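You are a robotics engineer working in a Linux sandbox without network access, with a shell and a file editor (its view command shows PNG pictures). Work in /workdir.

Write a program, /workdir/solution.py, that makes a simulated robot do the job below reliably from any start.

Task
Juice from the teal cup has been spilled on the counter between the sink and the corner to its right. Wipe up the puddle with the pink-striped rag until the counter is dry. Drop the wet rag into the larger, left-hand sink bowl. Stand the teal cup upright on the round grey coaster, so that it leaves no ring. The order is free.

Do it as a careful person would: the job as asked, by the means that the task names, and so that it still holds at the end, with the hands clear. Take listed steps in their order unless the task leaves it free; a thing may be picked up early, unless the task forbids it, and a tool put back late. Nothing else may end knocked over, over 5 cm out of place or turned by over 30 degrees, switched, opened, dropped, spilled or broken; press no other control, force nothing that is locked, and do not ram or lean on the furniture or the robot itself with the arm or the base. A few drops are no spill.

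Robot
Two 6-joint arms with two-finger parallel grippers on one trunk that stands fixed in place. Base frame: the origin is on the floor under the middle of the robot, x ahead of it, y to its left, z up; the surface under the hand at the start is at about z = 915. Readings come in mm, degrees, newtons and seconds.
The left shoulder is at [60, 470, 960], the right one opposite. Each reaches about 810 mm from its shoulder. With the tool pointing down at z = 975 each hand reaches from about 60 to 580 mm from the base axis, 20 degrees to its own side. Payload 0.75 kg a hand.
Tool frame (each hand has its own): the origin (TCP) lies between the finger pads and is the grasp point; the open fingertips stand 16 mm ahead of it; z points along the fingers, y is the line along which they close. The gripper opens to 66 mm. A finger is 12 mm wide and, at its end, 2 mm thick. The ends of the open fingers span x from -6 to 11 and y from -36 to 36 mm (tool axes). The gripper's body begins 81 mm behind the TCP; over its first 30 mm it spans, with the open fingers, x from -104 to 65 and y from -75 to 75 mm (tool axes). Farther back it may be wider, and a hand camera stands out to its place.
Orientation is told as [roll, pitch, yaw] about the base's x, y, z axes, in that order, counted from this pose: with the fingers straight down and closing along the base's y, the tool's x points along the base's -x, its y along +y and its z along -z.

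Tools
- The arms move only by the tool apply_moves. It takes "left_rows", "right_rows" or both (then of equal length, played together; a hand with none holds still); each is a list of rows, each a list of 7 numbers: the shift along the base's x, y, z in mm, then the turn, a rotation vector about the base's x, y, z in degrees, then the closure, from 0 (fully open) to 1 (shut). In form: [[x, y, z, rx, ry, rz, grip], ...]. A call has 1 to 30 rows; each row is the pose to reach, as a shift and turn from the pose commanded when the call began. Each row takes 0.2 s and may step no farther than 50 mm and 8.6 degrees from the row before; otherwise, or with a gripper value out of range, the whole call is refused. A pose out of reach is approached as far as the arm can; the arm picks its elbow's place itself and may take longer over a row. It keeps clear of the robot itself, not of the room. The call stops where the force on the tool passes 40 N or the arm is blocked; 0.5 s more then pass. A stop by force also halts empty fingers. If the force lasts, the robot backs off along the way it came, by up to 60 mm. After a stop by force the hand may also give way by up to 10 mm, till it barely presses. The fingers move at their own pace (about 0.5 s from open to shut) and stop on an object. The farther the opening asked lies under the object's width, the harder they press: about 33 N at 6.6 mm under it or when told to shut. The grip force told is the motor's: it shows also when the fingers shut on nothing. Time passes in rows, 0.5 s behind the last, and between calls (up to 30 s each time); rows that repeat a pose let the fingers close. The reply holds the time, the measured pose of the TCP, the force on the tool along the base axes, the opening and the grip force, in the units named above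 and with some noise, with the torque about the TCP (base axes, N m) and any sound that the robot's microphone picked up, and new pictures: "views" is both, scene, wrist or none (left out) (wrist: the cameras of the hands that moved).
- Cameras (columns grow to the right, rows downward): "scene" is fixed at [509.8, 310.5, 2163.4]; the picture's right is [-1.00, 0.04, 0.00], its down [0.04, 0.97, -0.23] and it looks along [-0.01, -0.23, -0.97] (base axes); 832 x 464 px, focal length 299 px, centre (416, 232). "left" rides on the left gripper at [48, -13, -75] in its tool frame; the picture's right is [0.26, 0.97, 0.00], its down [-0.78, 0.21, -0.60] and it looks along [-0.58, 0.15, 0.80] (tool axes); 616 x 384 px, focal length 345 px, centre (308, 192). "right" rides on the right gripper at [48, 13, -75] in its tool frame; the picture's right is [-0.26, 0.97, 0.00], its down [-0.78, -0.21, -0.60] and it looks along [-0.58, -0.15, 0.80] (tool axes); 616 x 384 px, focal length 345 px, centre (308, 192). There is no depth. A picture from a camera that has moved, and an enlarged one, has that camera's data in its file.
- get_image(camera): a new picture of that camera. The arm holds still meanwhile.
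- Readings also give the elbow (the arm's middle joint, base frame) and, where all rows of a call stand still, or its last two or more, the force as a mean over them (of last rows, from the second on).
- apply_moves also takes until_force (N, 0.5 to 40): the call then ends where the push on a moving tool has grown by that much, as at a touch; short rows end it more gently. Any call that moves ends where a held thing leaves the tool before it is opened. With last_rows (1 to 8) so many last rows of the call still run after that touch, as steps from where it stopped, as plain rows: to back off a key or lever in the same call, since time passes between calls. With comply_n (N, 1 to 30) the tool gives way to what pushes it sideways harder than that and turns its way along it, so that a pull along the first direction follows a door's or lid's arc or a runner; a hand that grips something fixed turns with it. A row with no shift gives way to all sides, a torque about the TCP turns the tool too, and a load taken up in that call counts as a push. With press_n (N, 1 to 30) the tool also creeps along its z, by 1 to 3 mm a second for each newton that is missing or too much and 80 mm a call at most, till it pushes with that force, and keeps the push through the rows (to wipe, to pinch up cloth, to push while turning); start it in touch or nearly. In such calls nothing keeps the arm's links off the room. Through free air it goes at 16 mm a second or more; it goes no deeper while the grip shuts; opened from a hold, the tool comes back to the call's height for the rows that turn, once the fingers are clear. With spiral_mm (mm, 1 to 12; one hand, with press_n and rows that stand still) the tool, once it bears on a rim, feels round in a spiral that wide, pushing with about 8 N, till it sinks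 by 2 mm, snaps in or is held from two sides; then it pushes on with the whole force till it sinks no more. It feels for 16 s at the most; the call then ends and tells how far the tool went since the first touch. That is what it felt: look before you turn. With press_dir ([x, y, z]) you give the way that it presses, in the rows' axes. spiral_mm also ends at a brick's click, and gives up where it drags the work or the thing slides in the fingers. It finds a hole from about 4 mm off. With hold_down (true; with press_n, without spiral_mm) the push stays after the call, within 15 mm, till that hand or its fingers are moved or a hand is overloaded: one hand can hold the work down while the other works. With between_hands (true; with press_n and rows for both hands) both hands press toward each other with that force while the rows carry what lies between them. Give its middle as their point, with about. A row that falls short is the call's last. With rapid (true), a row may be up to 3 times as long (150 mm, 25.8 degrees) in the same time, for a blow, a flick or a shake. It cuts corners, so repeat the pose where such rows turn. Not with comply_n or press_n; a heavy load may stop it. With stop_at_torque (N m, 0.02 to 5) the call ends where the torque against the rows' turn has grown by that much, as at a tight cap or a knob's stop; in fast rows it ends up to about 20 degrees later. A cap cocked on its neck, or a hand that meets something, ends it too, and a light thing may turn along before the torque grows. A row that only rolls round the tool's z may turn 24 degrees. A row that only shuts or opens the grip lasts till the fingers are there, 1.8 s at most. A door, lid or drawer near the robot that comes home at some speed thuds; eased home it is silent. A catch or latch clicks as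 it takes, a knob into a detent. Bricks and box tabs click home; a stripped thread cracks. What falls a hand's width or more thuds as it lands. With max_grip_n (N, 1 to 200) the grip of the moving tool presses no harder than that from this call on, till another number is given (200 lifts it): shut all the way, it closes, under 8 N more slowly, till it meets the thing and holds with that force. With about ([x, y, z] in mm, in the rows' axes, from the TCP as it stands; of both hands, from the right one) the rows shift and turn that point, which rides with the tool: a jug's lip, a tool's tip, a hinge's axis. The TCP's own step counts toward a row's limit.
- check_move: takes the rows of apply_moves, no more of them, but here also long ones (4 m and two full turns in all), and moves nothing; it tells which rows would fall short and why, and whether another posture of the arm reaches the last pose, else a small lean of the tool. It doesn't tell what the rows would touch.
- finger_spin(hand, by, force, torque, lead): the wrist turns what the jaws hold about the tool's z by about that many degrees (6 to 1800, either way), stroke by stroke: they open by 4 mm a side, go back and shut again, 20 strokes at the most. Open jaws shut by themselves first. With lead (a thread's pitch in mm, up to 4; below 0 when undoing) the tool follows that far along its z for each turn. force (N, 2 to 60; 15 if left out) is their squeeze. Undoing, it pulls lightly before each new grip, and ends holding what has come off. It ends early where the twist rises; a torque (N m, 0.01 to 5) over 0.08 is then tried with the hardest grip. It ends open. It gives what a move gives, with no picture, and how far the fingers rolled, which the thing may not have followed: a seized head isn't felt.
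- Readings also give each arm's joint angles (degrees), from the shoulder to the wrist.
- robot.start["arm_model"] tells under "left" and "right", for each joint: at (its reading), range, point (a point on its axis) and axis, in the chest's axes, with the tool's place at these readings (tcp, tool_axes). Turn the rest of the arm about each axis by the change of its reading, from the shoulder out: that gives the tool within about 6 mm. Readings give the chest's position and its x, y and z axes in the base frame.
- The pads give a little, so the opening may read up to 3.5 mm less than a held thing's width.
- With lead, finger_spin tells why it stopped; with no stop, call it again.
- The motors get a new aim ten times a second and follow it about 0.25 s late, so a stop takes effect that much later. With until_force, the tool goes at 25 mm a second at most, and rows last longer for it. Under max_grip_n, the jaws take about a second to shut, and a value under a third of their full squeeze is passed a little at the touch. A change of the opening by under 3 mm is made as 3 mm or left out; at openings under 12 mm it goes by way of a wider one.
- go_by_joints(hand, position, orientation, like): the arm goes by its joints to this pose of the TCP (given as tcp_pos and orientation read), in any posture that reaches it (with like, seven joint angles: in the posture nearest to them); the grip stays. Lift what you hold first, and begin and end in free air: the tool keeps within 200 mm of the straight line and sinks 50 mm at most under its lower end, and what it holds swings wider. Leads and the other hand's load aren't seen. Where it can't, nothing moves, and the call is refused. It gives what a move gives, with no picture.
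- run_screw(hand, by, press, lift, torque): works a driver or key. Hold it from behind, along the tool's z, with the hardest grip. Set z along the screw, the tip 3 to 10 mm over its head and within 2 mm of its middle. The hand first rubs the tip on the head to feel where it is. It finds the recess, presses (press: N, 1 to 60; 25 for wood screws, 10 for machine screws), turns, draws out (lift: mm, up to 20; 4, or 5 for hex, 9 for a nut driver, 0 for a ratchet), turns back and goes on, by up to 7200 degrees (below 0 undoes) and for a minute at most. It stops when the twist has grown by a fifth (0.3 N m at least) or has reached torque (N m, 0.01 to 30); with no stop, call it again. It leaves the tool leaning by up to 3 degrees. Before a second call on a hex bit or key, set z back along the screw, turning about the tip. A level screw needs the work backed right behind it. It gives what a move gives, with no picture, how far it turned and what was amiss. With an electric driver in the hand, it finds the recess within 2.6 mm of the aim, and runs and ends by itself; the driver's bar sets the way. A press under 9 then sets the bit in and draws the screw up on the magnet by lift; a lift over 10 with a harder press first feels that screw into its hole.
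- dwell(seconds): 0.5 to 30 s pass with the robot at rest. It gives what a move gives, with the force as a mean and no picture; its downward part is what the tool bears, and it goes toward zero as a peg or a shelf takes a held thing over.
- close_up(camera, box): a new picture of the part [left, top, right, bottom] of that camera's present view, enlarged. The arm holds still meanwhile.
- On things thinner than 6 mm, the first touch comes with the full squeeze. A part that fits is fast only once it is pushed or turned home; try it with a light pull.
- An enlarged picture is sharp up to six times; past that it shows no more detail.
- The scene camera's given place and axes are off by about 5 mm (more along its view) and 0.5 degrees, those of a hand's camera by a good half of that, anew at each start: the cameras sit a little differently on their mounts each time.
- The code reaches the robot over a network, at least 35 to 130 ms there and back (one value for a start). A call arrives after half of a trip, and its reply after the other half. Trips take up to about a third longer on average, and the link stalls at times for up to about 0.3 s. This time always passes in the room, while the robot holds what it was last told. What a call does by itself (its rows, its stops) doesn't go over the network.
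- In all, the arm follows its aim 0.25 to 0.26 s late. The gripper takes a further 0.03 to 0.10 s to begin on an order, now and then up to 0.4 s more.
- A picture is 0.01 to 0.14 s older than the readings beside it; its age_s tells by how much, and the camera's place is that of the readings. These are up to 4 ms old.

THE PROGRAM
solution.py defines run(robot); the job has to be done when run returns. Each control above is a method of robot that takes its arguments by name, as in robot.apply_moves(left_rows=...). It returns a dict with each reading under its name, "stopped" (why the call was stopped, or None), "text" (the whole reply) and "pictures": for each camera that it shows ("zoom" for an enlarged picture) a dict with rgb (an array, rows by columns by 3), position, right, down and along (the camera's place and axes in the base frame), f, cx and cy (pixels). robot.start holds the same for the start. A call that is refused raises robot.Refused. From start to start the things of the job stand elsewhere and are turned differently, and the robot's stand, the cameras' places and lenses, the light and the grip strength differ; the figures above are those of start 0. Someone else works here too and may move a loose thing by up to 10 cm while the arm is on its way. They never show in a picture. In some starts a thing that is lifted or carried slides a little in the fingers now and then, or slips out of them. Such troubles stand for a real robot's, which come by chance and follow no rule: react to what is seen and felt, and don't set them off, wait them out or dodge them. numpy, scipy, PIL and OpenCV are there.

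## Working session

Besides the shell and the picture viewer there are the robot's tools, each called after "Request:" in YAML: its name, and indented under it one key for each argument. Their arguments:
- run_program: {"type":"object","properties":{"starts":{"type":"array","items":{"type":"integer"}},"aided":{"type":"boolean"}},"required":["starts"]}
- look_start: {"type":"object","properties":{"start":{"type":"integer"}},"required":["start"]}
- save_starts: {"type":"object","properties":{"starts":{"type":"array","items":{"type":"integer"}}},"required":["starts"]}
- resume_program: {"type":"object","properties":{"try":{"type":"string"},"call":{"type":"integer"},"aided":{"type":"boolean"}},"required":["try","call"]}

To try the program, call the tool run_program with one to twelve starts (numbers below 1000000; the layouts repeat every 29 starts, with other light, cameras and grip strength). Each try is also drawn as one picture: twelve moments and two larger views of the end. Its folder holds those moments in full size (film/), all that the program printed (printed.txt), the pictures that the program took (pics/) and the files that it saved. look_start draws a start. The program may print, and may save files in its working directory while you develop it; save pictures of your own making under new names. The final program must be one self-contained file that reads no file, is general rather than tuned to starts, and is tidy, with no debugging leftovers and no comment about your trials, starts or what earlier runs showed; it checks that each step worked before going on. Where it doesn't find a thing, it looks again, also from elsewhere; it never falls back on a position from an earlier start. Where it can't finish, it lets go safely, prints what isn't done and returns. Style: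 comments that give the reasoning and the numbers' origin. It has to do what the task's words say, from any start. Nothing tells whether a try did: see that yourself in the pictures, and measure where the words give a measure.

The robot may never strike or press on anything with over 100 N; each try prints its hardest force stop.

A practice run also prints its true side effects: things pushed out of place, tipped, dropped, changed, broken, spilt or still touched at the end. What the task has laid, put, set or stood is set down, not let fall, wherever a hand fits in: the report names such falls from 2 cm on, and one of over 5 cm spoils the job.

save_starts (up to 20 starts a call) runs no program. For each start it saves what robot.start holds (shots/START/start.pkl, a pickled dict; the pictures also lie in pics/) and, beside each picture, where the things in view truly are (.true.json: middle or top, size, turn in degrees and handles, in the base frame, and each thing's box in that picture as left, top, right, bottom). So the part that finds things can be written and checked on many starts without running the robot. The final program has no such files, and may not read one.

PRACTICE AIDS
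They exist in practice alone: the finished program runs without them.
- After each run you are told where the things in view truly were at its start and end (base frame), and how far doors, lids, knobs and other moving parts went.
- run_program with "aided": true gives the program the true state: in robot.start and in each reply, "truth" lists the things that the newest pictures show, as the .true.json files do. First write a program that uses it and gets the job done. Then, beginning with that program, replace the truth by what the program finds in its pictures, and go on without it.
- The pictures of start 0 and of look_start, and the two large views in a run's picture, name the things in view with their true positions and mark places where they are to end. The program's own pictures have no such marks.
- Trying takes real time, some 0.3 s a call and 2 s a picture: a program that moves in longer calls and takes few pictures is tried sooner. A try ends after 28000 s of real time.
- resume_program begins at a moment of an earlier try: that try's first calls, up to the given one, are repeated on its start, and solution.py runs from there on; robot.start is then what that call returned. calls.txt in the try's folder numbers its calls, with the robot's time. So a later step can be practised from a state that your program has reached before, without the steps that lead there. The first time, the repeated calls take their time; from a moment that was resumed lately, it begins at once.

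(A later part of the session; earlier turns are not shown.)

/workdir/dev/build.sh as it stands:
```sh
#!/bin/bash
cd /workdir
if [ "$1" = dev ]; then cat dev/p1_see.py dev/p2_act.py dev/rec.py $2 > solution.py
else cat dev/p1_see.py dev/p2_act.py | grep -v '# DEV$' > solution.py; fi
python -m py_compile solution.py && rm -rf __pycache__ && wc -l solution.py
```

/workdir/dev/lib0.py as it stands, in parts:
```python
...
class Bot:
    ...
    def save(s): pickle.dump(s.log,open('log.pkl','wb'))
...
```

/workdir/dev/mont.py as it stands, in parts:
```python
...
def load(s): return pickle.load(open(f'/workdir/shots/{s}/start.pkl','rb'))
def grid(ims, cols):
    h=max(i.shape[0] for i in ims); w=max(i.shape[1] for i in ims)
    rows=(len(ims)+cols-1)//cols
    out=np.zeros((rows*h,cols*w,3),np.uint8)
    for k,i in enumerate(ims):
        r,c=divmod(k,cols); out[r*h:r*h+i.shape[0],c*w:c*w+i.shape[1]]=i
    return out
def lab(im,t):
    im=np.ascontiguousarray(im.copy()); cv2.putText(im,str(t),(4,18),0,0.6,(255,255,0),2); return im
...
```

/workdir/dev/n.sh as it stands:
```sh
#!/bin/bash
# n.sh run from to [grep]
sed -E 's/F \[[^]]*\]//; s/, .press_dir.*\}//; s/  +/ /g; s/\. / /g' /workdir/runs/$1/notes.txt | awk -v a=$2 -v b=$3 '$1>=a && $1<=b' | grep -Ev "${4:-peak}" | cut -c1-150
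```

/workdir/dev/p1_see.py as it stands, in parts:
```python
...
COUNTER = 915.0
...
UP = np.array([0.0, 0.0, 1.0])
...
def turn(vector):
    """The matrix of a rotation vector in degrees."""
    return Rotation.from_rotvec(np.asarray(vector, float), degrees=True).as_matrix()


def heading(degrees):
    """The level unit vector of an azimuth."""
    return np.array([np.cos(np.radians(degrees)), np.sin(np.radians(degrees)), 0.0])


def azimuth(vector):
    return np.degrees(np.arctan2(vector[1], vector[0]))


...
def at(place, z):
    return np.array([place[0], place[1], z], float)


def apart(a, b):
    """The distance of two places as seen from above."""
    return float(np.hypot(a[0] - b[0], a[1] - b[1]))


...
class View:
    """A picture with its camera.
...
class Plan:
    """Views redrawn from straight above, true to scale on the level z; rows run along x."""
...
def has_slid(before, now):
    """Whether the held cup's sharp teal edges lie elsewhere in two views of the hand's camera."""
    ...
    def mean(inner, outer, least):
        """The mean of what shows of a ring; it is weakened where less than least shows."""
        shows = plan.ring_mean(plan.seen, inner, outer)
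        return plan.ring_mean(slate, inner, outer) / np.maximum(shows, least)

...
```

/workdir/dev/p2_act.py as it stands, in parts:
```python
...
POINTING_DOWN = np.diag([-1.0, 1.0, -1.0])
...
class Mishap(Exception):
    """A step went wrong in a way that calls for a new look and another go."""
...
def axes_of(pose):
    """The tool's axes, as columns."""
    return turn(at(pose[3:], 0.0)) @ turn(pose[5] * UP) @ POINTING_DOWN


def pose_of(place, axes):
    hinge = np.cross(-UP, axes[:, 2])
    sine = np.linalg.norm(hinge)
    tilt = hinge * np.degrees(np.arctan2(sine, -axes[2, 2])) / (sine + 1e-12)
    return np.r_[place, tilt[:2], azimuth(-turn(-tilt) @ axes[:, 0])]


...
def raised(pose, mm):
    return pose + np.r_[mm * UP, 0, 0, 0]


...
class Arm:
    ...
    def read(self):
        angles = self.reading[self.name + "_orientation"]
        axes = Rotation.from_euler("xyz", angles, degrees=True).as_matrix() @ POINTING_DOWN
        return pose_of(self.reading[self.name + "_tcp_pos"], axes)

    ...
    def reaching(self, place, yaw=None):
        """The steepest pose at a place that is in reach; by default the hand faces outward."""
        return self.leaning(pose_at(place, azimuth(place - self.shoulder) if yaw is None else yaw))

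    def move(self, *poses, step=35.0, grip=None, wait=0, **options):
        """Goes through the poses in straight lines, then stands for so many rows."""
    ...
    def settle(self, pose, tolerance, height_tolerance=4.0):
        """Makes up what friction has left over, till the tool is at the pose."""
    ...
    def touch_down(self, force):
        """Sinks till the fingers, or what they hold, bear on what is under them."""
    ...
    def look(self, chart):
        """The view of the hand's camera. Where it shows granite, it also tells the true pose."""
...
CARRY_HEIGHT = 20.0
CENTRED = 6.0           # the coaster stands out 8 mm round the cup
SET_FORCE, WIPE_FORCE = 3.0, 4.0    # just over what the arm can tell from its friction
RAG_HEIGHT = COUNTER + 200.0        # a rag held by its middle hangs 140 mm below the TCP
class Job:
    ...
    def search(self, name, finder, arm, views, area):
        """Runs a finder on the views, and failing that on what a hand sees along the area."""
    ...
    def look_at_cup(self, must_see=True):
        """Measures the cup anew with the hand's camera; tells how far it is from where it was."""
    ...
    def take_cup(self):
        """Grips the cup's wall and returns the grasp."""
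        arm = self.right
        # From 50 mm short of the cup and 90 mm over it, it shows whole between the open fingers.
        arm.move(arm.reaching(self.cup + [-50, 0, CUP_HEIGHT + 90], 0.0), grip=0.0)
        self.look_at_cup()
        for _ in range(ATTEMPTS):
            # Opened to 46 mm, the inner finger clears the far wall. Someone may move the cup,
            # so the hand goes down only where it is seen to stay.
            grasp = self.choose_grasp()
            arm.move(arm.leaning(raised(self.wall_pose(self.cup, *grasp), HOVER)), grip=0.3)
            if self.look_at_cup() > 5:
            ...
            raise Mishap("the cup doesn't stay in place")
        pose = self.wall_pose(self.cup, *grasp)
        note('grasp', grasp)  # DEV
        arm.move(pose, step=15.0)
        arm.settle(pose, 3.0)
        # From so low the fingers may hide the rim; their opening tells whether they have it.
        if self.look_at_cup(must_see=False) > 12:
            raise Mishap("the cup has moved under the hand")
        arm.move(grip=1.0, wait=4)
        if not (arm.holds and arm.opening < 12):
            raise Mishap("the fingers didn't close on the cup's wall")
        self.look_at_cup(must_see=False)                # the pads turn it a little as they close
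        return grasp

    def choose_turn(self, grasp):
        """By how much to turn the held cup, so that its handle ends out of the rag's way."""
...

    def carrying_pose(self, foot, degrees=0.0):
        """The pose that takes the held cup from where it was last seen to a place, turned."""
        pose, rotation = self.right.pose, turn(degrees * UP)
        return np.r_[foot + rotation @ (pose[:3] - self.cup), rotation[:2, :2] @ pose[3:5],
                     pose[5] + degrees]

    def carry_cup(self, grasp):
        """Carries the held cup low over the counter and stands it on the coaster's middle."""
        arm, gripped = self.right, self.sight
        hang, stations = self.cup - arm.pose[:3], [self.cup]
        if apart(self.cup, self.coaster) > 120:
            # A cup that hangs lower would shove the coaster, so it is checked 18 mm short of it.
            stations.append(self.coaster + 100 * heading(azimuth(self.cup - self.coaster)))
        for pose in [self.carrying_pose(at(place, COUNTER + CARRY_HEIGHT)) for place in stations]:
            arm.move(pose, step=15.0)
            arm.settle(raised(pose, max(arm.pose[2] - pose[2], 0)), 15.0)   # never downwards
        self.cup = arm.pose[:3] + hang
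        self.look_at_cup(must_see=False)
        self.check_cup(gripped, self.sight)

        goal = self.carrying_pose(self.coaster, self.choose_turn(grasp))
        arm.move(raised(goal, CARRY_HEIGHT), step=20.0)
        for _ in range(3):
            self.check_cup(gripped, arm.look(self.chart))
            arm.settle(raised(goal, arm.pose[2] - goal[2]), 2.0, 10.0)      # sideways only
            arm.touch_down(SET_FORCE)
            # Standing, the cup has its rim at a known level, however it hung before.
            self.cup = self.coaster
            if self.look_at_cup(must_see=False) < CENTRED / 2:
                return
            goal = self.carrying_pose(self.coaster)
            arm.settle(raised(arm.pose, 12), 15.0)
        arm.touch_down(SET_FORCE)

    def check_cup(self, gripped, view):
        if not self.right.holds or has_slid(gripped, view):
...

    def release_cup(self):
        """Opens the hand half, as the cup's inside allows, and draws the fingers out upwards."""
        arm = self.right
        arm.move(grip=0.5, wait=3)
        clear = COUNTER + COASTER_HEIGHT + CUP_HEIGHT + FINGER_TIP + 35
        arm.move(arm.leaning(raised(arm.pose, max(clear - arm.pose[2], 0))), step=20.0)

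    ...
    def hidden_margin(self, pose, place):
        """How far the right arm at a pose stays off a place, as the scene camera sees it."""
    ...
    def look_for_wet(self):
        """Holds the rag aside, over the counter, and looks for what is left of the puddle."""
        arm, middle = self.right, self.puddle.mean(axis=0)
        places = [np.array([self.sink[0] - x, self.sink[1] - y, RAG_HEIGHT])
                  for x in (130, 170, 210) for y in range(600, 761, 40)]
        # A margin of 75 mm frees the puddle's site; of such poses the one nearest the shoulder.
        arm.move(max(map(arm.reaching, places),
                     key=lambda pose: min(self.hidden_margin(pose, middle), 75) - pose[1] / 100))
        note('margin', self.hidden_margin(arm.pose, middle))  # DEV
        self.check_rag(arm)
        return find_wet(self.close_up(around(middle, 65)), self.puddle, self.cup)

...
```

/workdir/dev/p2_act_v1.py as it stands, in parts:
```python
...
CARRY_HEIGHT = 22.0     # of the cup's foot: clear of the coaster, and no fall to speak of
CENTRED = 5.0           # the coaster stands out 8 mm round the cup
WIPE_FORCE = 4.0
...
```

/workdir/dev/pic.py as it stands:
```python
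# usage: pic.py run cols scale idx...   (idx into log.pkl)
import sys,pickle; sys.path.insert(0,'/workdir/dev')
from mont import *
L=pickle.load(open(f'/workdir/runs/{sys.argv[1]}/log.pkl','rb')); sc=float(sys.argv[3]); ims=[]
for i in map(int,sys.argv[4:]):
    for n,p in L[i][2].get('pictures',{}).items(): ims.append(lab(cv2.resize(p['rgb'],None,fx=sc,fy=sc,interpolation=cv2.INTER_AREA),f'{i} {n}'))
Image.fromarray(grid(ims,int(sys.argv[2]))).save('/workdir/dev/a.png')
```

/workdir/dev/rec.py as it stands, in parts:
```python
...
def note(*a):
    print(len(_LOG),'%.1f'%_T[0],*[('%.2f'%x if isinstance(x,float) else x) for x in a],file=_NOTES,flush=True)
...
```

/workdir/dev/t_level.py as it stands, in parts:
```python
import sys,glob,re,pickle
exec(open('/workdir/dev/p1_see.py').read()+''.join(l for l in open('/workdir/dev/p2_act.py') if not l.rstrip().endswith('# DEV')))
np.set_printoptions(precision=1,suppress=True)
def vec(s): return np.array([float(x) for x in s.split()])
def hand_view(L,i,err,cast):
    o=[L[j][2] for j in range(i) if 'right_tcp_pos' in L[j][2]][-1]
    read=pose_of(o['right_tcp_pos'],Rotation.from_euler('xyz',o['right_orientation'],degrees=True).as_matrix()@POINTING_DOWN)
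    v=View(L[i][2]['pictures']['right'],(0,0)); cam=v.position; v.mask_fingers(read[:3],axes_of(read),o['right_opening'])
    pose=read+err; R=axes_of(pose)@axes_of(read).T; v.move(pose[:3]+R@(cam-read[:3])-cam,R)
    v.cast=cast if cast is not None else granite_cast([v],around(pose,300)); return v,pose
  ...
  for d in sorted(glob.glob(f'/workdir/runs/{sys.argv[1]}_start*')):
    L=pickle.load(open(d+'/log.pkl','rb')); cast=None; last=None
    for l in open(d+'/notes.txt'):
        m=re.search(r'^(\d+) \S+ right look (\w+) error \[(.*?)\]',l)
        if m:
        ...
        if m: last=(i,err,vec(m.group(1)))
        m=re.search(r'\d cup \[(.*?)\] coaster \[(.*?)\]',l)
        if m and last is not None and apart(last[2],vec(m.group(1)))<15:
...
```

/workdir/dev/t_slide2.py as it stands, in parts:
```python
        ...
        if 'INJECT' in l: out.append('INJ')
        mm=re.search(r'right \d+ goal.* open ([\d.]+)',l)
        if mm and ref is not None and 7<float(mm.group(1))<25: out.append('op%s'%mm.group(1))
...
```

View /workdir/dev/a.png

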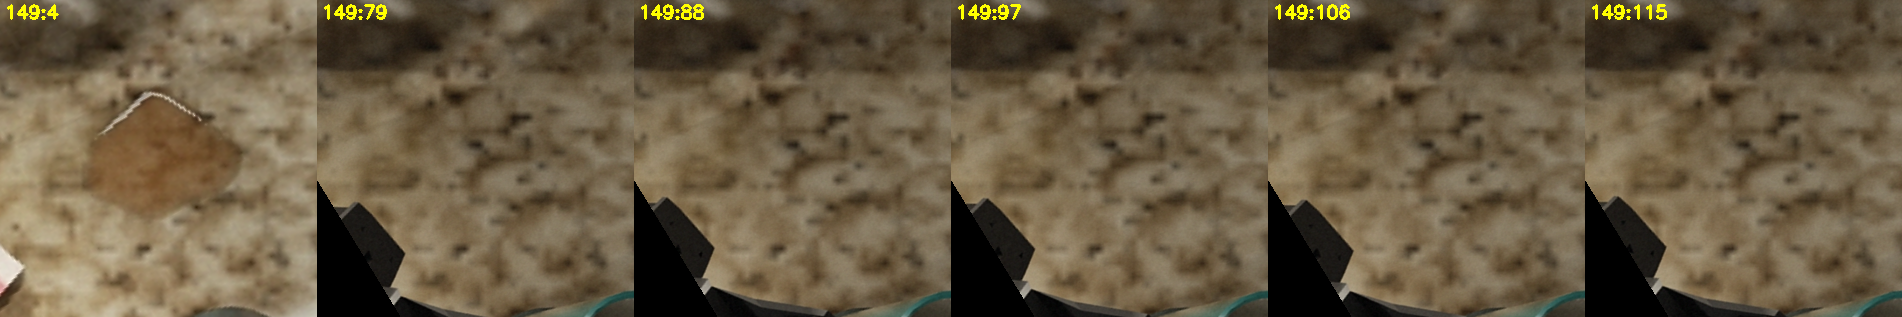

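```bash
cd /workdir && dev/n.sh 016_start147 76 190 'peak' | cut -c1-130 | sed -E 's/right //; s/goal //' | grep -vE 'open 6[56]|found' | awk '{ $2=""; print }' | sed -E "s/\{'press_n.*/P/" | head -120
```

```text
77  cup [ 463.5 -392 921 ] coaster [ 456 -386 921.] off 9.60 handle -5.00
79  look 80 error [-6.7 5.2 1.6 -0.7 1.3 1.7]
79  hand sees cup [ 462.5 -389.5 921 ]
80  4 [ 447 -357.7 1058 0 0 30 ] at [ 445.7 -359.9 1058.4 0.2 0.2 29.1] open 45.90
81  look 22 error [-7.5 3 -0 -0.6 0.8 1.8]
81  hand sees cup [ 460.5 -391.5 921 ]
82  3 [ 445 -359.7 1037 0 0 30 ] at [ 448.1 -358.2 1042.4 0.4 -1.1 30.2] open 45.90
83  look 82 error [-7.5 3.1 -0 -0.6 0.8 1.8]
83  hand sees cup [ 460.5 -391.5 921 ]
83  grasp (30, 0)
84  4 [ 445 -359.7 988 0 0 30 ] at [ 446.3 -359 991.6 0.3 -0.6 30.5] open 45.90
85  look 14 error [-7.4 3 -0 -0.6 0.8 1.8]
85  hand sees cup [ 460 -391.5 921 ]
86  4 [ 445.7 -359.4 989.8 0.1 -0.3 30.3] at [ 446.3 -358.8 990.4 0.3 -0.5 30.5] open 3.70
87  look 7 error [-7.8 3.1 -0 -0.6 0.8 1.8]
87  hand sees cup [ 460 -391 921.]
88  1 [ 445.9 -358.7 1004.4 0.3 -0.5 30.5] at [ 443.2 -359.4 995.9 -0 0.7 30.5] open 3.70
89  1 [ 445.9 -358.7 1004.4 0.3 -0.5 30.5] at [ 446 -358.4 1001.1 0.2 0.1 30.5] open 3.70
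90  look 10 error [-7.5 3.1 -0 -0.6 0.8 1.8]
90  hand sees cup [ 461.1 -391.2 931.7]
91  1 [ 441.2 -353.2 1010.4 0.2 0.1 30.5] at [ 443.7 -354.2 1004.2 0.1 0.7 30.5] open 3.70
92  look 13 error [-7.5 3.1 -0 -0.6 0.8 1.8]
93  1 [ 441.2 -353.2 1004.2 0.2 0.1 30.5] at [ 444.4 -352.1 1003.9 0.2 0.4 30.5] open 3.70
94  1 [ 441.2 -353.2 1004.2 0.2 0.1 30.5] at [ 441.3 -352.5 1004.3 0.3 -0 30.6] open 3.70
95  15 [ 441.2 -352.8 1004.2 0.2 0 30.6] at [ 439.2 -353.1 990.4 0.6 -1 30.5] open 3.70 P
96  15 [ 439.2 -353.1 990.4 0.6 -1 30.5] at [ 439.3 -352.9 990.4 0.5 -1.3 30.5] open 3.70 P
97  look 7 error [-7.4 3.1 -0 -0.6 0.8 1.8]
97  hand sees cup [ 453 -385 921.]
98  2 [ 439.4 -352.9 1002.4 0.5 -1.3 30.5] at [ 436.5 -353.7 994.1 0.2 -0.3 30.5] open 3.70
99  1 [ 439.4 -352.9 1002.4 0.5 -1.3 30.5] at [ 439.6 -352.8 999.4 0.3 -0.8 30.5] open 3.70
100  look 13 error [-7.4 3 0 -0.6 0.8 1.8]
101  1 [ 442.4 -353.9 999.4 0.5 -1.3 30.5] at [ 442.1 -352.4 1001.5 0.5 -1.5 30.5] open 3.70
102  15 [ 442.3 -353.2 1000.5 0.5 -1.4 30.5] at [ 444.8 -352.2 991 0.9 -2.9 30.4] open 3.70 P
103  15 [ 444.8 -352.2 991 0.9 -2.9 30.4] at [ 445.7 -352.1 990.7 1.1 -3.6 30.5] open 3.40 P
104  look 10 error [-7.7 2.4 0 -0.6 0.8 1.8]
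104  hand sees cup [ 459 -385 921.]
105  2 [ 445.4 -352.7 1002.7 1.1 -3.6 30.5] at [ 441.1 -354 992.2 0.7 -2.2 30.6] open 3.40
106  2 [ 445.4 -352.7 1002.7 1.1 -3.6 30.5] at [ 445.8 -352.7 1001.8 1 -3 30.6] open 3.40
107  look 16 error [-7.4 2.7 0 -0.6 0.8 1.8]
108  1 [ 442.4 -353.7 1001.8 1.1 -3.6 30.5] at [ 446.5 -352.1 1001 1.1 -3.3 30.6] open 3.40
109  1 [ 442.4 -353.7 1001.8 1.1 -3.6 30.5] at [ 443.3 -353.8 1002.4 1.1 -3.4 30.5] open 3.40
110  15 [ 442.9 -353.8 1002.1 1.1 -3.5 30.5] at [ 442.2 -354.3 991.1 1.4 -4.8 30.4] open 3.40 P
111  15 [ 442.2 -354.3 991.1 1.4 -4.8 30.4] at [ 442.7 -354.4 990.9 1.4 -5.3 30.4] open 3.40 P
112  look 10 error [-7.5 2.8 0 -0.6 0.8 1.8]
112  hand sees cup [ 456 -387 921.]
113  3 [ 442.6 -354.3 990.9 1.4 -5.3 30.4] at [ 441.8 -354.8 989.3 1.3 -5.2 30.4] open 33.30
114  4 [ 441.8 -354.8 1057 1.3 -5.2 30.4] at [ 441 -355 1043.3 0.9 -3.7 30.5] open 33.30
118  cup [ 462.5 -387.5 921 ] coaster [ 456.5 -386 921 ] off 6.18 handle -10.00
120  look 85 error [-6.4 6.2 1.3 -0.9 1.3 1.6]
120  hand sees cup [ 461.5 -385 921 ]
121  3 [ 451.8 -351 1058 0 0 20 ] at [ 449.7 -353.3 1058.5 0.1 0.1 19.2] open 45.90
122  look 25 error [-7.2 5 -1.3 -1.3 0.6 1.5]
122  hand sees cup [ 459.5 -385.5 921 ]
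123  3 [ 449.8 -351.5 1037 0 0 20 ] at [ 453.7 -350.5 1042.5 -0 -1 20.2] open 45.90
124  look 18 error [-8.7 6 -3.5 -1.6 -0.3 1.5]
124  hand sees cup [ 457.5 -384.5 921 ]
124  grasp (20, 0)
125  4 [ 447.8 -350.5 988 0 0 20 ] at [ 449.3 -348.5 990.9 0.2 -0.5 20.4] open 45.90
126  look 31 error [-7.4 5.8 -3.5 -1.6 -0.3 1.5]
126  hand sees cup [ 457 -383.5 921 ]
127  4 [ 449.9 -349.7 989.5 0.1 -0.2 20.2] at [ 450.4 -348.8 989.2 0.2 -0.4 20.4] open 5.40
128  look 13 error [-7.9 6.5 -3.5 -1.6 -0.3 1.5]
128  hand sees cup [ 455.5 -380 921 ]
129  1 [ 449.9 -348.1 1003.2 0.2 -0.4 20.4] at [ 447.5 -348.7 995.6 -0.2 0.9 20.5] open 5.40
130  1 [ 449.9 -348.1 1003.2 0.2 -0.4 20.4] at [ 448.7 -348.2 997 -0 0.6 20.5] open 5.40
131  1 [ 449.9 -348.1 1003.2 0.2 -0.4 20.4] at [ 450.9 -347.6 999.6 0.2 0.1 20.4] open 5.40
132  look 14 error [-8.5 6.9 -3.5 -1.6 -0.3 1.5]
132  hand sees cup [ 456.5 -379.5 931.4]
133  1 [ 450.3 -353.7 1009.2 0.2 0.1 20.4] at [ 452.1 -351.2 1004.7 0.2 0.1 20.5] open 5.40
134  look 11 error [-9 7.2 -3.5 -1.6 -0.3 1.5]
135  1 [ 450.3 -353.7 1004.7 0.2 0.1 20.4] at [ 452.7 -354.4 1004.8 0.2 0.1 20.4] open 5.40
136  1 [ 450.3 -353.7 1004.7 0.2 0.1 20.4] at [ 452.1 -354.6 1007.9 0.2 -0.3 20.4] open 5.40
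137  15 [ 451.2 -354.1 1006.3 0.2 -0.1 20.4] at [ 450.9 -354.5 989.7 0.4 -1 20.3] open 5.40 P
138  15 [ 450.9 -354.5 989.7 0.4 -1 20.3] at [ 450.8 -354.5 989.7 0.7 -1.7 20.3] open 5.40 P
139  look 10 error [-8.4 6.8 -3.5 -1.6 -0.3 1.5]
139  hand sees cup [ 457 -387.5 921 ]
140  3 [ 451.4 -354.9 989.7 0.7 -1.7 20.3] at [ 451.5 -355.1 989.7 0.6 -1.7 20.3] open 33.30
141  4 [ 451.5 -355.1 1057 0.6 -1.7 20.3] at [ 451.3 -354.8 1046.4 0.3 -0.3 20.4] open 33.30
145  cup [ 464.5 -395 921 ] coaster [ 456.5 -386 921 ] off 12.04 handle -10.00
147  look 80 error [-7.1 4.8 1.5 -0.6 1.2 1.8]
147  hand sees cup [ 463 -393 921.]
148  3 [ 459.3 -357.9 1058 0 0 10 ] at [ 457.1 -359.6 1058.3 0 0.1 9.3] open 45.90
149  look 28 error [-6.3 4.3 -0.9 -0.9 0.8 1.7]
149  hand sees cup [ 462.5 -393 921 ]
150  3 [ 458.8 -357.9 1037 0 0 10 ] at [ 462.3 -356.3 1042.9 -0 -1.2 10.1] open 45.90
151  look 20 error [-11.9 4.4 -0.7 0 -0.4 0.7]
151  hand sees cup [ 456.5 -392.5 921 ]
152  1 [ 458.8 -357.9 1062 0 0 10 ] at [ 458.3 -356.5 1058 0 0.2 10 ] open 45.90
153  2 [ 459 -357.2 1058 0 0 0 ] at [ 458.7 -356.6 1058.5 -0.1 0.3 0.8] open 45.90
154  look 36 error [-6.8 4 0.4 -0.6 0.9 1.7]
154  hand sees cup [ 461.5 -394 921 ]
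155  2 [ 457.8 -358.9 1058 0 0 10 ] at [ 463 -357.1 1047.5 -0.5 1.4 9.9] open 45.90
156  look 22 error [-6.3 5.8 -2.2 -1.4 0.6 1.4]
156  hand sees cup [ 462 -392 921.]
157  2 [ 458.3 -356.9 1037 0 0 10 ] at [ 457.2 -356.5 1038 0.1 0 9.8] open 45.90
158  look 17 error [-7.1 4.5 -1.5 -0.7 0.6 1.4]
158  hand sees cup [ 461 -393 921.]
158  grasp (10, 0)
159  4 [ 457.3 -357.9 988 0 0 10 ] at [ 455.3 -359.7 994.1 0.3 -1 10.1] open 45.90
160  1 [ 457.3 -357.9 988 0 0 10 ] at [ 454.5 -359.2 992.9 0.2 -0.7 10.2] open 45.90
161  1 [ 457.3 -357.9 988 0 0 10 ] at [ 457.3 -358.4 986.2 -0 0.2 10.1] open 45.90
162  look 37 error [-6.3 4.7 -1.5 -0.7 0.6 1.4]
162  hand sees cup [ 461 -392 921.]
163  4 [ 458.2 -358 987.1 -0 0.1 10.1] at [ 458.3 -357.7 986.4 -0.1 0.4 10.2] open 5.40
164  look 8 error [-7.6 4.3 -1.5 -0.7 0.6 1.4]
164  hand sees cup [ 459.5 -392.5 921 ]
165  1 [ 457 -358.1 1000.4 -0.1 0.4 10.2] at [ 456.6 -358 995 -0.2 0.9 10.2] open 5.40
166  1 [ 457 -358.1 1000.4 -0.1 0.4 10.2] at [ 457.4 -357.6 1000.7 -0.1 0.9 10.2] open 5.40
167  look 10 error [-7.3 3.4 -1.5 -0.7 0.6 1.4]
167  hand sees cup [ 460.4 -393 935.3]
168  1 [ 453.8 -351.5 1006.4 -0.1 0.9 10.2] at [ 454.7 -352.3 1002.9 -0.2 1.3 10.3] open 5.40
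169  look 13 error [-7.2 4 -1.5 -0.7 0.6 1.4]
170  15 [ 454.3 -351.3 1004.6 -0.2 1.1 10.3] at [ 456.9 -349.8 986.4 0.1 -0.1 10.2] open 5.40 P
171  15 [ 456.9 -349.8 986.4 0.1 -0.1 10.2] at [ 457.1 -349.8 986.2 0.1 -0.2 10.2] open 5.80 P
172  look 7 error [-7.2 4 -1.5 -0.7 0.6 1.4]
172  hand sees cup [ 459 -383.5 921 ]
173  2 [ 457.1 -349.8 998.2 0.1 -0.2 10.2] at [ 453.7 -350.9 989.5 -0.3 1 10.2] open 5.40
174  1 [ 457.1 -349.8 998.2 0.1 -0.2 10.2] at [ 457 -349.5 995.7 0.1 0.3 10.2] open 5.40
175  look 7 error [-7.1 3.8 -1.5 -0.7 0.6 1.4]
176  1 [ 454.6 -352.3 995.7 0.1 -0.2 10.2] at [ 457.7 -350.7 995.8 0.1 0.1 10.2] open 5.40
```

```bash
cd /workdir/dev && cat > t_est.py <<'EOF'
from t_level import *
def raw(L,i):
    o=[L[j][2] for j in range(i+1) if 'right_tcp_pos' in L[j][2]][-1]
    return pose_of(o['right_tcp_pos'],Rotation.from_euler('xyz',o['right_orientation'],degrees=True).as_matrix()@POINTING_DOWN)
rows=[]
for d in sorted(glob.glob('/workdir/runs/01[1346]_start*')):
    L=pickle.load(open(d+'/log.pkl','rb')); T=open(d+'/notes.txt').read().split('\n'); P=None; err=None
    for l in T:
        if not l: continue
        i=int(l.split()[0])
        m=re.search(r'\d cup \[(.*?)\] coaster \[(.*?)\]',l)
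        if m:
            c=vec(m.group(1))
            if P and 'rel' in P and 'INJ' not in P:
                P['after']=c; P['co']=vec(m.group(2)); P['run']=d[-12:]; rows.append(P)
            P={'before':c,'seen':[]}; continue
        if P is None: continue
        if 'INJECT' in l or ' pinch ' in l: P['INJ']=1
        m=re.search(r'right look (\w+) error \[(.*?)\]',l)
        if m: err=vec(m.group(2)); err[2]=0
        if 'hand sees cup' in l:
            m=re.search(r'\[(.*?)\]',l); s=vec(m.group(1)) if m else None
            if 'close' not in P: P['seen'].append((s,err.copy(),raw(L,i)))
            elif 'shut' not in P: P['shut']=(s,err.copy(),raw(L,i))
            P['last']=s
        m=re.search(r'right \d+ goal.* open ([\d.]+)',l)
        if m:
            op=float(m.group(1))
            if op<12 and 'close' not in P: P['close']=i
            if 7.6<op<25 and 'close' in P: P['INJ']=1
            if op>25 and 'close' in P and 'rel' not in P: P['rel']=(raw(L,i-1),err.copy()); P['i']=i
pickle.dump(rows,open('/tmp/est.pkl','wb'))
E={k:[] for k in ('last','model','modelraw','scene','sceneraw','scene0raw','nominal')}
for P in rows:
    if 'shut' not in P: continue
    s0=P['seen'][0][0]
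    if s0 is None or apart(P['after'],P['co'])>25: continue
    so,eo,ro=P['seen'][-1]; ss,es,rs=P['shut']; rr,er=P['rel']; hi=[s for s,_,_ in P['seen'] if s is not None]
    moved=apart(hi[-1],P['before'])>12
    def carry(c,e0,e1): a,b=rs+e0,rr+e1; return b[:3]+axes_of(b)@axes_of(a).T@(c-a[:3])
    shift=(ss-es[:3])-(so-eo[:3]) if ss is not None and so is not None else np.zeros(3)
    hand=ss if ss is not None else hi[-1]
    base=hi[-1] if moved else P['before']
    # nominal: along the closing line the cup is where the fingers put it
    a=rs+es; n=heading(a[5]+90); nom=base+n*((a[:3]+n*35.25-base)@n)
    est=dict(last=P['last'],model=carry(hand,es,er),modelraw=carry(hand,es,es),scene=carry(base+shift,es,er),sceneraw=carry(base+shift,es,es),scene0raw=carry(base,es,es),nominal=carry(nom,es,er))
    far=apart(P['before'],P['co'])>30
    o=[]
    for k,v in est.items():
        if v is not None: E[k].append((far,apart(v,P['after'])))
        o.append('  - ' if v is None else '%4.1f'%apart(v,P['after']))
    print(P['run'][-12:].replace('_start',':')[-7:],P['i'],'far' if far else '   ','mv' if moved else '  ','off %4.1f'%apart(P['after'],P['co']),*o,'tilt',(rr-rs)[3:5],'shift',shift[:2])
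for k,v in E.items():
    v=np.array(v); print(k,*['%s n=%d med %.1f p90 %.1f'%(n,len(x),np.median(x),np.percentile(x,90)) for n,x in (('far',v[v[:,0]==1,1]),('near',v[v[:,0]==0,1]))])
EOF
python t_est.py | tail -62
```

```text
/011:42 33 far    off  5.3  5.1  5.6  5.6  6.6  6.6  6.7 64.6 tilt [ 0.  -0.3] shift [-1.5 -2. ]
/011:42 60        off  5.4  5.7  4.6  4.4  0.5  0.9  2.3 72.7 tilt [ 0.3 -0.9] shift [-2.2  1.2]
/011:42 87        off  3.2  4.0  3.8  3.5  1.7  1.5  3.6 73.5 tilt [ 0.4 -1.1] shift [-1.8  1.9]
/011:43 33 far    off  4.3  4.1  4.1  4.1  5.8  5.8 15.5 72.9 tilt [-0.2  0. ] shift [-5.5 -9. ]
/011:44 37 far mv off  4.5  5.4  4.2  3.9  5.6  5.0  3.5 72.2 tilt [-0.1 -0.1] shift [-2.7 -2.4]
/011:47 52 far    off  5.7  6.7  5.1  3.0  3.2  3.8  9.7 78.5 tilt [ 1.5 -3.7] shift [-6.  -2.5]
/011:47 78        off  3.0  4.1  4.6  4.3  1.5  1.3  7.5 76.7 tilt [ 0.1 -0.6] shift [-6.4 -0.8]
/011:52 36 far mv off 10.5   -   9.4  6.7  9.4  6.7  6.7 75.1 tilt [-0.5 -0.8] shift [0. 0.]
/011:52 65        off  3.5  3.0  3.3  4.2  3.1  5.0 13.5 75.2 tilt [ 0. -0.] shift [-8.6 -1.1]
/011:53 53 far    off  1.1  2.1  1.9  4.6  6.1  3.8  5.5 68.5 tilt [ 0.5 -1.1] shift [ 0.1 -7.2]
/011:54 33 far    off  4.0  4.9  4.5  4.5  1.5  1.5  2.3 72.5 tilt [ 0.2 -0.1] shift [1.8 3.3]
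/011:55 43 far    off  6.8  7.0  9.5 12.8  7.8  9.9 12.6 79.2 tilt [ 1.2 -1.8] shift [-7.   0.5]
/011:55 70        off  4.9  5.0  4.8  4.7  0.7  0.7  2.5 74.6 tilt [ 0.  -0.2] shift [-2.9  0.5]
013:107 62 far mv off  2.8  2.1  2.4  4.7  2.7  4.8 13.4 73.4 tilt [ 0.2 -0.4] shift [ 8.1 -2.7]
013:110 63 far    off  1.8  3.4  4.3  4.3  1.3  3.3  2.8 75.4 tilt [0.2 0.1] shift [-4.5 -0.5]
/013:87 75 far    off 11.1  7.1  3.2  4.0  1.8  2.0  3.7 67.7 tilt [-0.2 -1.5] shift [1.3 1.1]
/013:87 103        off  4.5  5.2  5.2  3.9  3.3  1.9  0.2 73.2 tilt [-0.  -0.2] shift [-0.4  1.8]
/013:91 86 far    off  3.9  3.5  4.8  5.3  6.1  5.5  8.0 74.9 tilt [ 1.1 -1. ] shift [-3.5  3. ]
/013:96 74 far    off  2.2  3.5  0.7  0.6  2.1  1.1  4.5 74.5 tilt [ 0.9 -3. ] shift [-2.1 -3.8]
014:110 90 far    off  6.1  9.2  4.4  4.4  1.9  2.2  0.9 75.3 tilt [-0.3 -2.2] shift [-1.2 -1.2]
014:110 135        off 13.9  9.0  9.5  9.5  7.5  7.6  7.7 78.6 tilt [-0.5 -2.6] shift [-4.5 -1. ]
014:110 165        off  2.8  4.3  3.9  3.9  0.7  0.7  3.8 74.6 tilt [-0.  -0.8] shift [-4.5  0. ]
014:116 59 far    off  7.8  8.7  7.8  8.8  1.3  2.0  9.1 75.3 tilt [-0.3 -1.2] shift [-8.  0.]
014:116 105        off 20.7 12.7 12.3 12.6  8.4  8.6  5.9 78.6 tilt [ 0.  -4.2] shift [-7.5  1. ]
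014:116 133        off  7.4  8.0  7.7  7.7  4.5  4.5 10.5 77.1 tilt [-0.   0.1] shift [-9.  3.]
014:116 172        off  4.6  5.3  5.2  5.6  0.8  1.2  6.1 73.1 tilt [ 0.3 -1.1] shift [-6.  0.]
014:118 82 far    off  4.5  3.6  4.0  5.3  0.5  1.9  1.5 69.4 tilt [ 0.2 -0.7] shift [-0.3 -1.8]
014:127 96 far    off 17.2   -  16.5 16.5 16.1 16.0 16.0 74.4 tilt [ 0.1 -0.2] shift [0. 0.]
014:127 217 far    off  9.2   -   9.2  9.0 10.8 10.6 10.6 73.3 tilt [ 0.5 -1.2] shift [0. 0.]
014:127 260        off 15.0   -   8.0 10.4 10.0 13.4 13.4 75.9 tilt [ 1.3 -2.4] shift [0. 0.]
014:134 28 far    off  4.0 117.3  3.7  1.8  2.7  5.2  5.9 69.6 tilt [-0.5 -0.9] shift [1.  2.5]
/014:91 54 far    off  1.6  3.8  4.9  4.0  1.7  2.6  2.5 72.8 tilt [-0.   0.3] shift [0.  1.5]
016:145 32 far    off  5.7   -   6.4  4.6  4.5  2.3  2.3 74.9 tilt [-0.2 -1.7] shift [0. 0.]
016:147 31 far    off 13.6   -  12.2 13.0  6.7  6.9  6.9 77.7 tilt [-0.6 -1.1] shift [0. 0.]
016:147 72        off  9.6 10.8  6.0  6.5  5.4  5.8  5.7 75.8 tilt [ 1.1 -4.3] shift [-1.  1.]
016:147 113        off  6.2  6.5  2.3  2.6  4.2  4.1  3.5 72.3 tilt [ 1.2 -4.8] shift [0.4 0.4]
016:147 140        off 12.0 10.6 10.6 10.0  4.0  3.8  1.8 77.4 tilt [ 0.5 -1.3] shift [-1.   2.8]
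016:147 181        off  6.0  6.4  5.1  5.5  2.9  3.0  3.2 74.4 tilt [ 0.8 -1.9] shift [-0.2 -0.1]
016:147 212        off  6.1  7.1  5.6  5.4  5.4  5.6  7.0 76.2 tilt [ 0.4 -1.1] shift [-3.8  0.7]
016:147 236        off  7.9  6.9  6.4  6.3  1.3  1.3  0.5 74.1 tilt [ 0.1 -0.7] shift [-0.8  1.5]
016:149 53 far mv off  4.6  4.7  5.1  6.3  5.1  6.3 11.8 71.7 tilt [ 1.7 -4.6] shift [-8.5 -4.5]
016:151 35 far mv off  2.5  4.3  3.2  0.9  3.2  0.9  2.3 70.3 tilt [-0.8 -1.3] shift [-1.5 -2.5]
016:153 48 far    off  7.4  8.9  4.8 10.4  1.9  7.4  6.0 67.8 tilt [ 1.  -4.8] shift [2. 6.]
016:153 76        off  3.6  1.1  2.5  2.5  0.9  0.9  4.3 66.0 tilt [ 0.4 -0.5] shift [0. 5.]
016:156 36 far mv off  2.5  3.4  1.7  1.7  1.7  1.7  2.7 73.7 tilt [ 0.1 -1.4] shift [1.5 0. ]
016:158 34 far    off  5.4  5.9  6.1 14.9  3.5 11.6 13.1 67.0 tilt [ 0.1 -2.5] shift [-3.8 -0.1]
016:160 52 far mv off  6.7  9.7  1.2  2.1  1.4  2.3  3.7 72.6 tilt [-0.8 -5.3] shift [-0.6 -2.5]
016:160 78        off  5.9  3.6  3.1  3.1  0.1  0.1  0.6 71.9 tilt [ 0.1 -0.6] shift [-0.5  0. ]
016:163 32 far    off  4.9  5.0  4.9  0.8  3.3  1.9  7.9 74.7 tilt [ 0.4 -0.6] shift [-6. -1.]
016:165 39 far    off  6.5  6.0  3.5  3.5  1.0  1.0  1.6 72.8 tilt [ 0.2 -2.3] shift [-1.  -0.5]
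016:165 65        off  4.7  5.2  4.9  5.0  1.6  1.4  4.2 71.1 tilt [ 0.4 -0.6] shift [-1.6  3.6]
016:168 52 far    off 11.7 107.6  8.3  8.2  5.4  5.9  5.1 70.4 tilt [ 0.6 -0.8] shift [-2.5  3.5]
016:168 78        off  2.9  4.3  4.3  3.4  3.7  1.9  2.3 67.3 tilt [ 0.2 -0.2] shift [-1.  1.]
016:169 39 far    off  9.0 10.5  6.3  2.7  7.8  4.2  7.4 79.8 tilt [ 0.5 -2.1] shift [ 3.  -1.5]
016:169 67        off  2.7  4.0  4.0  4.2  2.4  2.5  4.6 76.6 tilt [ 0.1 -0.6] shift [ 1.9 -1.9]
last far n=30 med 5.6 p90 20.2 near n=29 med 4.5 p90 9.3
model far n=36 med 4.8 p90 9.8 near n=30 med 4.6 p90 8.2
modelraw far n=36 med 4.6 p90 12.9 near n=30 med 4.5 p90 9.5
scene far n=36 med 3.4 p90 9.9 near n=30 med 2.7 p90 5.6
sceneraw far n=36 med 4.2 p90 10.5 near n=30 med 1.7 p90 6.0
scene0raw far n=36 med 5.9 p90 14.4 near n=30 med 4.2 p90 9.8
nominal far n=36 med 73.4 p90 78.1 near n=30 med 74.6 p90 77.1
```

```bash
cd /workdir/dev && cat > t_est2.py <<'EOF'
from t_level import *
rows=pickle.load(open('/tmp/est.pkl','rb')); E={}; S=[]
for P in rows:
    if 'shut' not in P or P['seen'][0][0] is None or apart(P['after'],P['co'])>25 or ':127' in P['run'].replace('_start',':'): continue
    so,eo,ro=P['seen'][-1]; ss,es,rs=P['shut']; rr,er=P['rel']; hi=[(s,e) for s,e,_ in P['seen'] if s is not None]
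    moved=apart(hi[0][0],P['before'])>8 or apart(hi[-1][0],hi[0][0])>14
    def carry(c,e0,e1): a,b=rs+e0,rr+e1; return b[:3]+axes_of(b)@axes_of(a).T@(c-a[:3])
    base=hi[-1][0] if moved else P['before']
    A=np.zeros(3) if ss is None else ss-hi[-1][0]
    B=np.zeros(3) if ss is None else (ss-es[:3])-(hi[-1][0]-hi[-1][1][:3])
    C=B if so is not None else 0*B
    a=rs+es; n=heading(a[5]+90); t=heading(a[5]); 
    fin=rr+er; true0=a[:3]+axes_of(a)@axes_of(fin).T@(P['after']-fin[:3]); 
    S.append(((true0-a[:3])@t,(true0-a[:3])@n,(base-a[:3])@t,(base-a[:3])@n,(base+B-a[:3])@t,(base+B-a[:3])@n))
    far=apart(P['before'],P['co'])>30
    nom=a[:3]-35.25*n-2.5*t; nom[2]=base[2]
    for k,v in dict(A=carry(base+A,es,er),B=carry(base+B,es,er),C=carry(base+C,es,er),Araw=carry(base+A,es,es),Braw=carry(base+B,es,es),nom=carry(nom,es,er),Bhalf=carry(base+B,es,(es+er)/2)).items():
        E.setdefault(k,[]).append((far,apart(v,P['after']),moved))
for k,v in E.items():
    v=np.array(v); print(k,*['%s n=%d med %.1f p90 %.1f'%(n,len(x),np.median(x),np.percentile(x,90)) for n,x in (('far',v[(v[:,0]==1)&(v[:,2]==0),1]),('near',v[(v[:,0]==0)&(v[:,2]==0),1]),('moved',v[v[:,2]==1,1]))])
S=np.array(S); print(S.mean(0),S.std(0)); print(np.corrcoef(S.T).round(2)[:2])
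EOF
python t_est2.py
```

```text
A far n=25 med 3.3 p90 6.7 near n=29 med 2.2 p90 5.5 moved n=9 med 4.2 p90 10.6
B far n=25 med 3.2 p90 6.6 near n=29 med 2.4 p90 5.4 moved n=9 med 5.1 p90 10.6
C far n=25 med 3.2 p90 6.6 near n=29 med 2.4 p90 5.4 moved n=9 med 5.1 p90 10.6
Araw far n=25 med 3.8 p90 8.9 near n=29 med 1.9 p90 5.7 moved n=9 med 3.9 p90 9.0
Braw far n=25 med 3.8 p90 8.9 near n=29 med 1.5 p90 5.6 moved n=9 med 4.8 p90 9.0
nom far n=25 med 5.0 p90 8.8 near n=29 med 4.8 p90 7.7 moved n=9 med 3.5 p90 10.9
Bhalf far n=25 med 3.4 p90 7.1 near n=29 med 1.7 p90 5.5 moved n=9 med 4.5 p90 8.0
[ -3.9 -38.2  -0.5 -36.9  -3.  -36.8] [4.1 3.3 2.1 2.1 2.9 2.7]
[[ 1.   0.3 -0.3  0.3  0.7  0.1]
 [ 0.3  1.  -0.   0.4  0.3  0.6]]
```

```bash
cd /workdir/dev && cat > t_hide.py <<'EOF'
from t_level import *
pos=[]
for d in sorted(glob.glob('/workdir/runs/01[1346]_start*')):
    L=pickle.load(open(d+'/log.pkl','rb')); T=open(d+'/notes.txt').read()
    class R: start=L[0][2]
    j=Job(R); j.sink=vec(re.search(r'found sink \[(.*?)\]',T).group(1)); mid=vec(re.search(r'found puddle \[(.*?)\]',T).group(1))
    def best(xs,ys,yaws=(None,),zs=(RAG_HEIGHT,)):
        ps=[j.right.reaching(np.array([j.sink[0]-x,j.sink[1]-y,z]),w) for x in xs for y in ys for w in yaws for z in zs]
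        p=max(ps,key=lambda p:j.hidden_margin(p,mid)); return '%4.0f (%d,%d)'%(j.hidden_margin(p,mid),j.sink[0]-p[0],j.sink[1]-p[1])
    print(d[-8:],j.overview.position.round(),best((130,170,210),range(600,761,40)),best((130,170,210,250),range(520,761,40)),best((130,170,210,250),range(600,1200,40)))
EOF
python t_hide.py | sort -k6 | awk 'NR<=40'; python pic.py 016_start149 1 1.0 0
```

```text
start149 [ 240.  454. 2136.]   13 (210,600)   91 (250,520)  253 (250,1160)
_start31 [ 148.  178. 2208.]   44 (210,600)  133 (250,520)  237 (250,1160)
start153 [ 288.  322. 2200.]   66 (210,600)  145 (250,520)  252 (250,1160)
_start55 [   7.  -14. 2170.]   70 (210,600)  153 (250,520)  225 (250,1160)
start118 [ 235.  156. 2224.]   76 (210,600)  164 (250,520)  240 (250,1160)
start160 [ 275.  158. 2220.]   88 (210,600)  173 (250,520)  244 (250,1160)
_start96 [ -73. -152. 2144.]   90 (210,600)  150 (250,520)  233 (250,1160)
start116 [ 328.   52. 2202.]  103 (210,600)  204 (250,520)  241 (250,1160)
start134 [ 214.  -38. 2180.]  107 (210,600)  195 (250,520)  232 (250,1160)
start107 [ 121.  -60. 2171.]  110 (210,600)  194 (250,520)  238 (250,1160)
_start52 [ 428.  272. 2211.]  119 (210,600)  199 (250,520)  250 (250,1160)
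start165 [ 235.  -10. 2193.]  122 (210,600)  203 (250,520)  240 (250,1160)
_start43 [ 263. -102. 2181.]  140 (210,600)  224 (250,520)  245 (250,1160)
start168 [ 267.  -56. 2229.]  144 (210,600)  229 (250,520)  241 (250,1160)
start163 [ 343.  -42. 2193.]  152 (210,600)  235 (250,520)  239 (250,1160)
_start33 [ 302.  -76. 2218.]  154 (210,600)  243 (250,520)  242 (250,1160)
_start53 [ 282. -129. 2111.]  159 (210,600)  245 (250,520)  247 (250,1160)
_start87 [ 484.  -40. 2200.]  166 (210,600)  264 (250,520)  246 (250,1160)
start127 [ 455.   58. 2198.]  169 (210,600)  243 (250,520)  241 (250,1160)
_start44 [ 287. -146. 2201.]  170 (210,600)  252 (250,520)  241 (250,1160)
start110 [ 199. -186. 2203.]  171 (210,600)  241 (250,520)  236 (250,1160)
start110 [ 199. -186. 2203.]  171 (210,600)  241 (250,520)  236 (250,1160)
_start47 [ 287. -192. 2163.]  172 (210,600)  253 (250,520)  242 (250,1160)
start156 [ 425.  -13. 2197.]  174 (210,600)  256 (250,520)  245 (250,1160)
_start29 [ 426. -137. 2193.]  185 (210,600)  282 (250,520)  237 (250,1160)
_start40 [ 416. -109. 2186.]  196 (210,600)  274 (250,520)  240 (250,1160)
start145 [ 143. -335. 2112.]  200 (210,600)  280 (250,520)  235 (250,1160)
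_start91 [ 461. -250. 2187.]  205 (210,600)  299 (250,520)  243 (250,1160)
_start91 [ 461. -250. 2187.]  205 (210,600)  299 (250,520)  243 (250,1160)
start169 [ 412. -232. 2080.]  205 (210,600)  299 (250,520)  251 (250,1160)
start147 [ 440. -202. 2202.]  209 (210,600)  298 (250,520)  234 (250,1160)
_start54 [ 272. -239. 2112.]  210 (210,600)  273 (250,520)  239 (250,1160)
_start42 [ 427. -180. 2241.]  211 (210,600)  294 (250,520)  247 (250,1160)
start151 [ 467. -298. 2136.]  214 (210,600)  308 (250,520)  240 (250,1160)
start158 [ 341. -390. 2184.]  216 (210,600)  309 (250,520)  238 (250,1160)
```

```bash
cd /workdir && python - <<'EOF'
p='dev/p2_act.py'; s=open(p).read()
def rep(a,b):
    global s
    assert s.count(a)==1,(s.count(a),a)
    s=s.replace(a,b)
rep("for y in range(600, 761, 40)]","for y in range(480, 761, 40)]")
rep("CENTRED = 6.0 ","CENTRED = 5.0 ")
rep('''        """Grips the cup's wall and returns the grasp."""
        arm = self.right
''','''        """Grips the cup's wall and returns the grasp."""
        arm, surveyed = self.right, self.cup
''')
rep('''        arm.move(grip=1.0, wait=4)
        if not (arm.holds and arm.opening < 12):
            raise Mishap("the fingers didn't close on the cup's wall")
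        self.look_at_cup(must_see=False)                # the pads turn it a little as they close
        return grasp
''','''        # The scene camera places the cup within 2 mm, the hand's from so near within 6 mm. So
        # unless the cup has been moved, the hand's only tells how the closing pads shift it.
        correction = surveyed - self.cup if apart(surveyed, self.cup) < 12 else 0.0
        arm.move(grip=1.0, wait=4)
        if not (arm.holds and arm.opening < 12):
            raise Mishap("the fingers didn't close on the cup's wall")
        self.look_at_cup(must_see=False)
        self.cup = self.cup + correction
        return grasp
''')
a=s.index('    def carrying_pose(self'); b=s.index('    def release_cup(self):')
s=s[:a]+'''    def carrying_pose(self, foot, degrees=0.0):
        """The pose that takes the cup, as it has just been gripped, to a place and turns it."""
        pose, rotation = self.right.pose, turn(degrees * UP)
        return np.r_[foot + rotation @ (pose[:3] - self.cup), rotation[:2, :2] @ pose[3:5],
                     pose[5] + degrees]

    def check_cup(self):
        if not self.right.holds or has_slid(self.sight, self.right.look(self.chart)):
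            raise Mishap("the cup has slipped in the fingers")

    def carry_cup(self, grasp):
        """Carries the held cup low over the counter and stands it on the coaster's middle."""
        arm, stations = self.right, [self.cup]
        foot = (self.cup - arm.pose[:3]) @ axes_of(arm.pose)            # in the tool's axes
        goal = self.carrying_pose(self.coaster, self.choose_turn(grasp))
        if apart(self.cup, self.coaster) > 120:
            # A cup that hangs lower would shove the coaster, so it is checked 18 mm short of it.
            stations.append(self.coaster + 100 * heading(azimuth(self.cup - self.coaster)))
        for pose in [self.carrying_pose(at(place, COUNTER + CARRY_HEIGHT)) for place in stations]:
            arm.move(pose, step=15.0)
            arm.settle(raised(pose, max(arm.pose[2] - pose[2], 0)), 15.0)   # never downwards
        self.check_cup()
        for _ in range(3):
            arm.move(raised(goal, CARRY_HEIGHT), step=20.0)
            self.check_cup()
            arm.settle(raised(goal, arm.pose[2] - goal[2]), 2.0, 10.0)      # sideways only
            arm.touch_down(SET_FORCE)
            # As it sinks, the hand drifts by some millimetres, partly the same way each time.
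            miss = (arm.pose[:3] + axes_of(arm.pose) @ foot - self.coaster)[:2]
            note('miss', miss)  # DEV
            if np.linalg.norm(miss) < 3:
                return
            goal[:2] -= miss / 2

'''+s[b:]
open(p,'w').write(s)
EOF
dev/build.sh dev; cd dev; cat > t_ring.py <<'EOF'
from t_level import *
from mont import *
ims=[]
for run in sys.argv[1:]:
    d='/workdir/runs/'+run; L=pickle.load(open(d+'/log.pkl','rb')); T=open(d+'/notes.txt').read()
    cups=[vec(x) for x in re.findall(r'\d cup \[(.*?)\] coaster',T)]
    idx=[i for i in range(len(L)) if L[i][0]=='close_up'][-3:-1]
    V=[View(L[i][2]['pictures']['zoom'],(0,0)) for i in idx]; p=Plan(V,((230,-700),(660,-200)),915,0.7)
    l,r,y=p.light,p.red,p.yellow; g=l-(r-y)/3; rgb=np.ascontiguousarray((np.clip(np.exp(np.dstack([g+r,g,g-y]))-6,0,255)*p.seen[...,None]).astype(np.uint8))
    for c in cups[:2]: cv2.circle(rgb,(int((c[1]+700)/.7),int((c[0]-230)/.7)),75,(0,0,255),1)
    ims.append(lab(np.ascontiguousarray(rgb[::-1,::-1]),run))
Image.fromarray(grid(ims,2)).save('/workdir/dev/a.png')
EOF
python t_ring.py 016_start168 014_start118
```

```text
1200 solution.py
```

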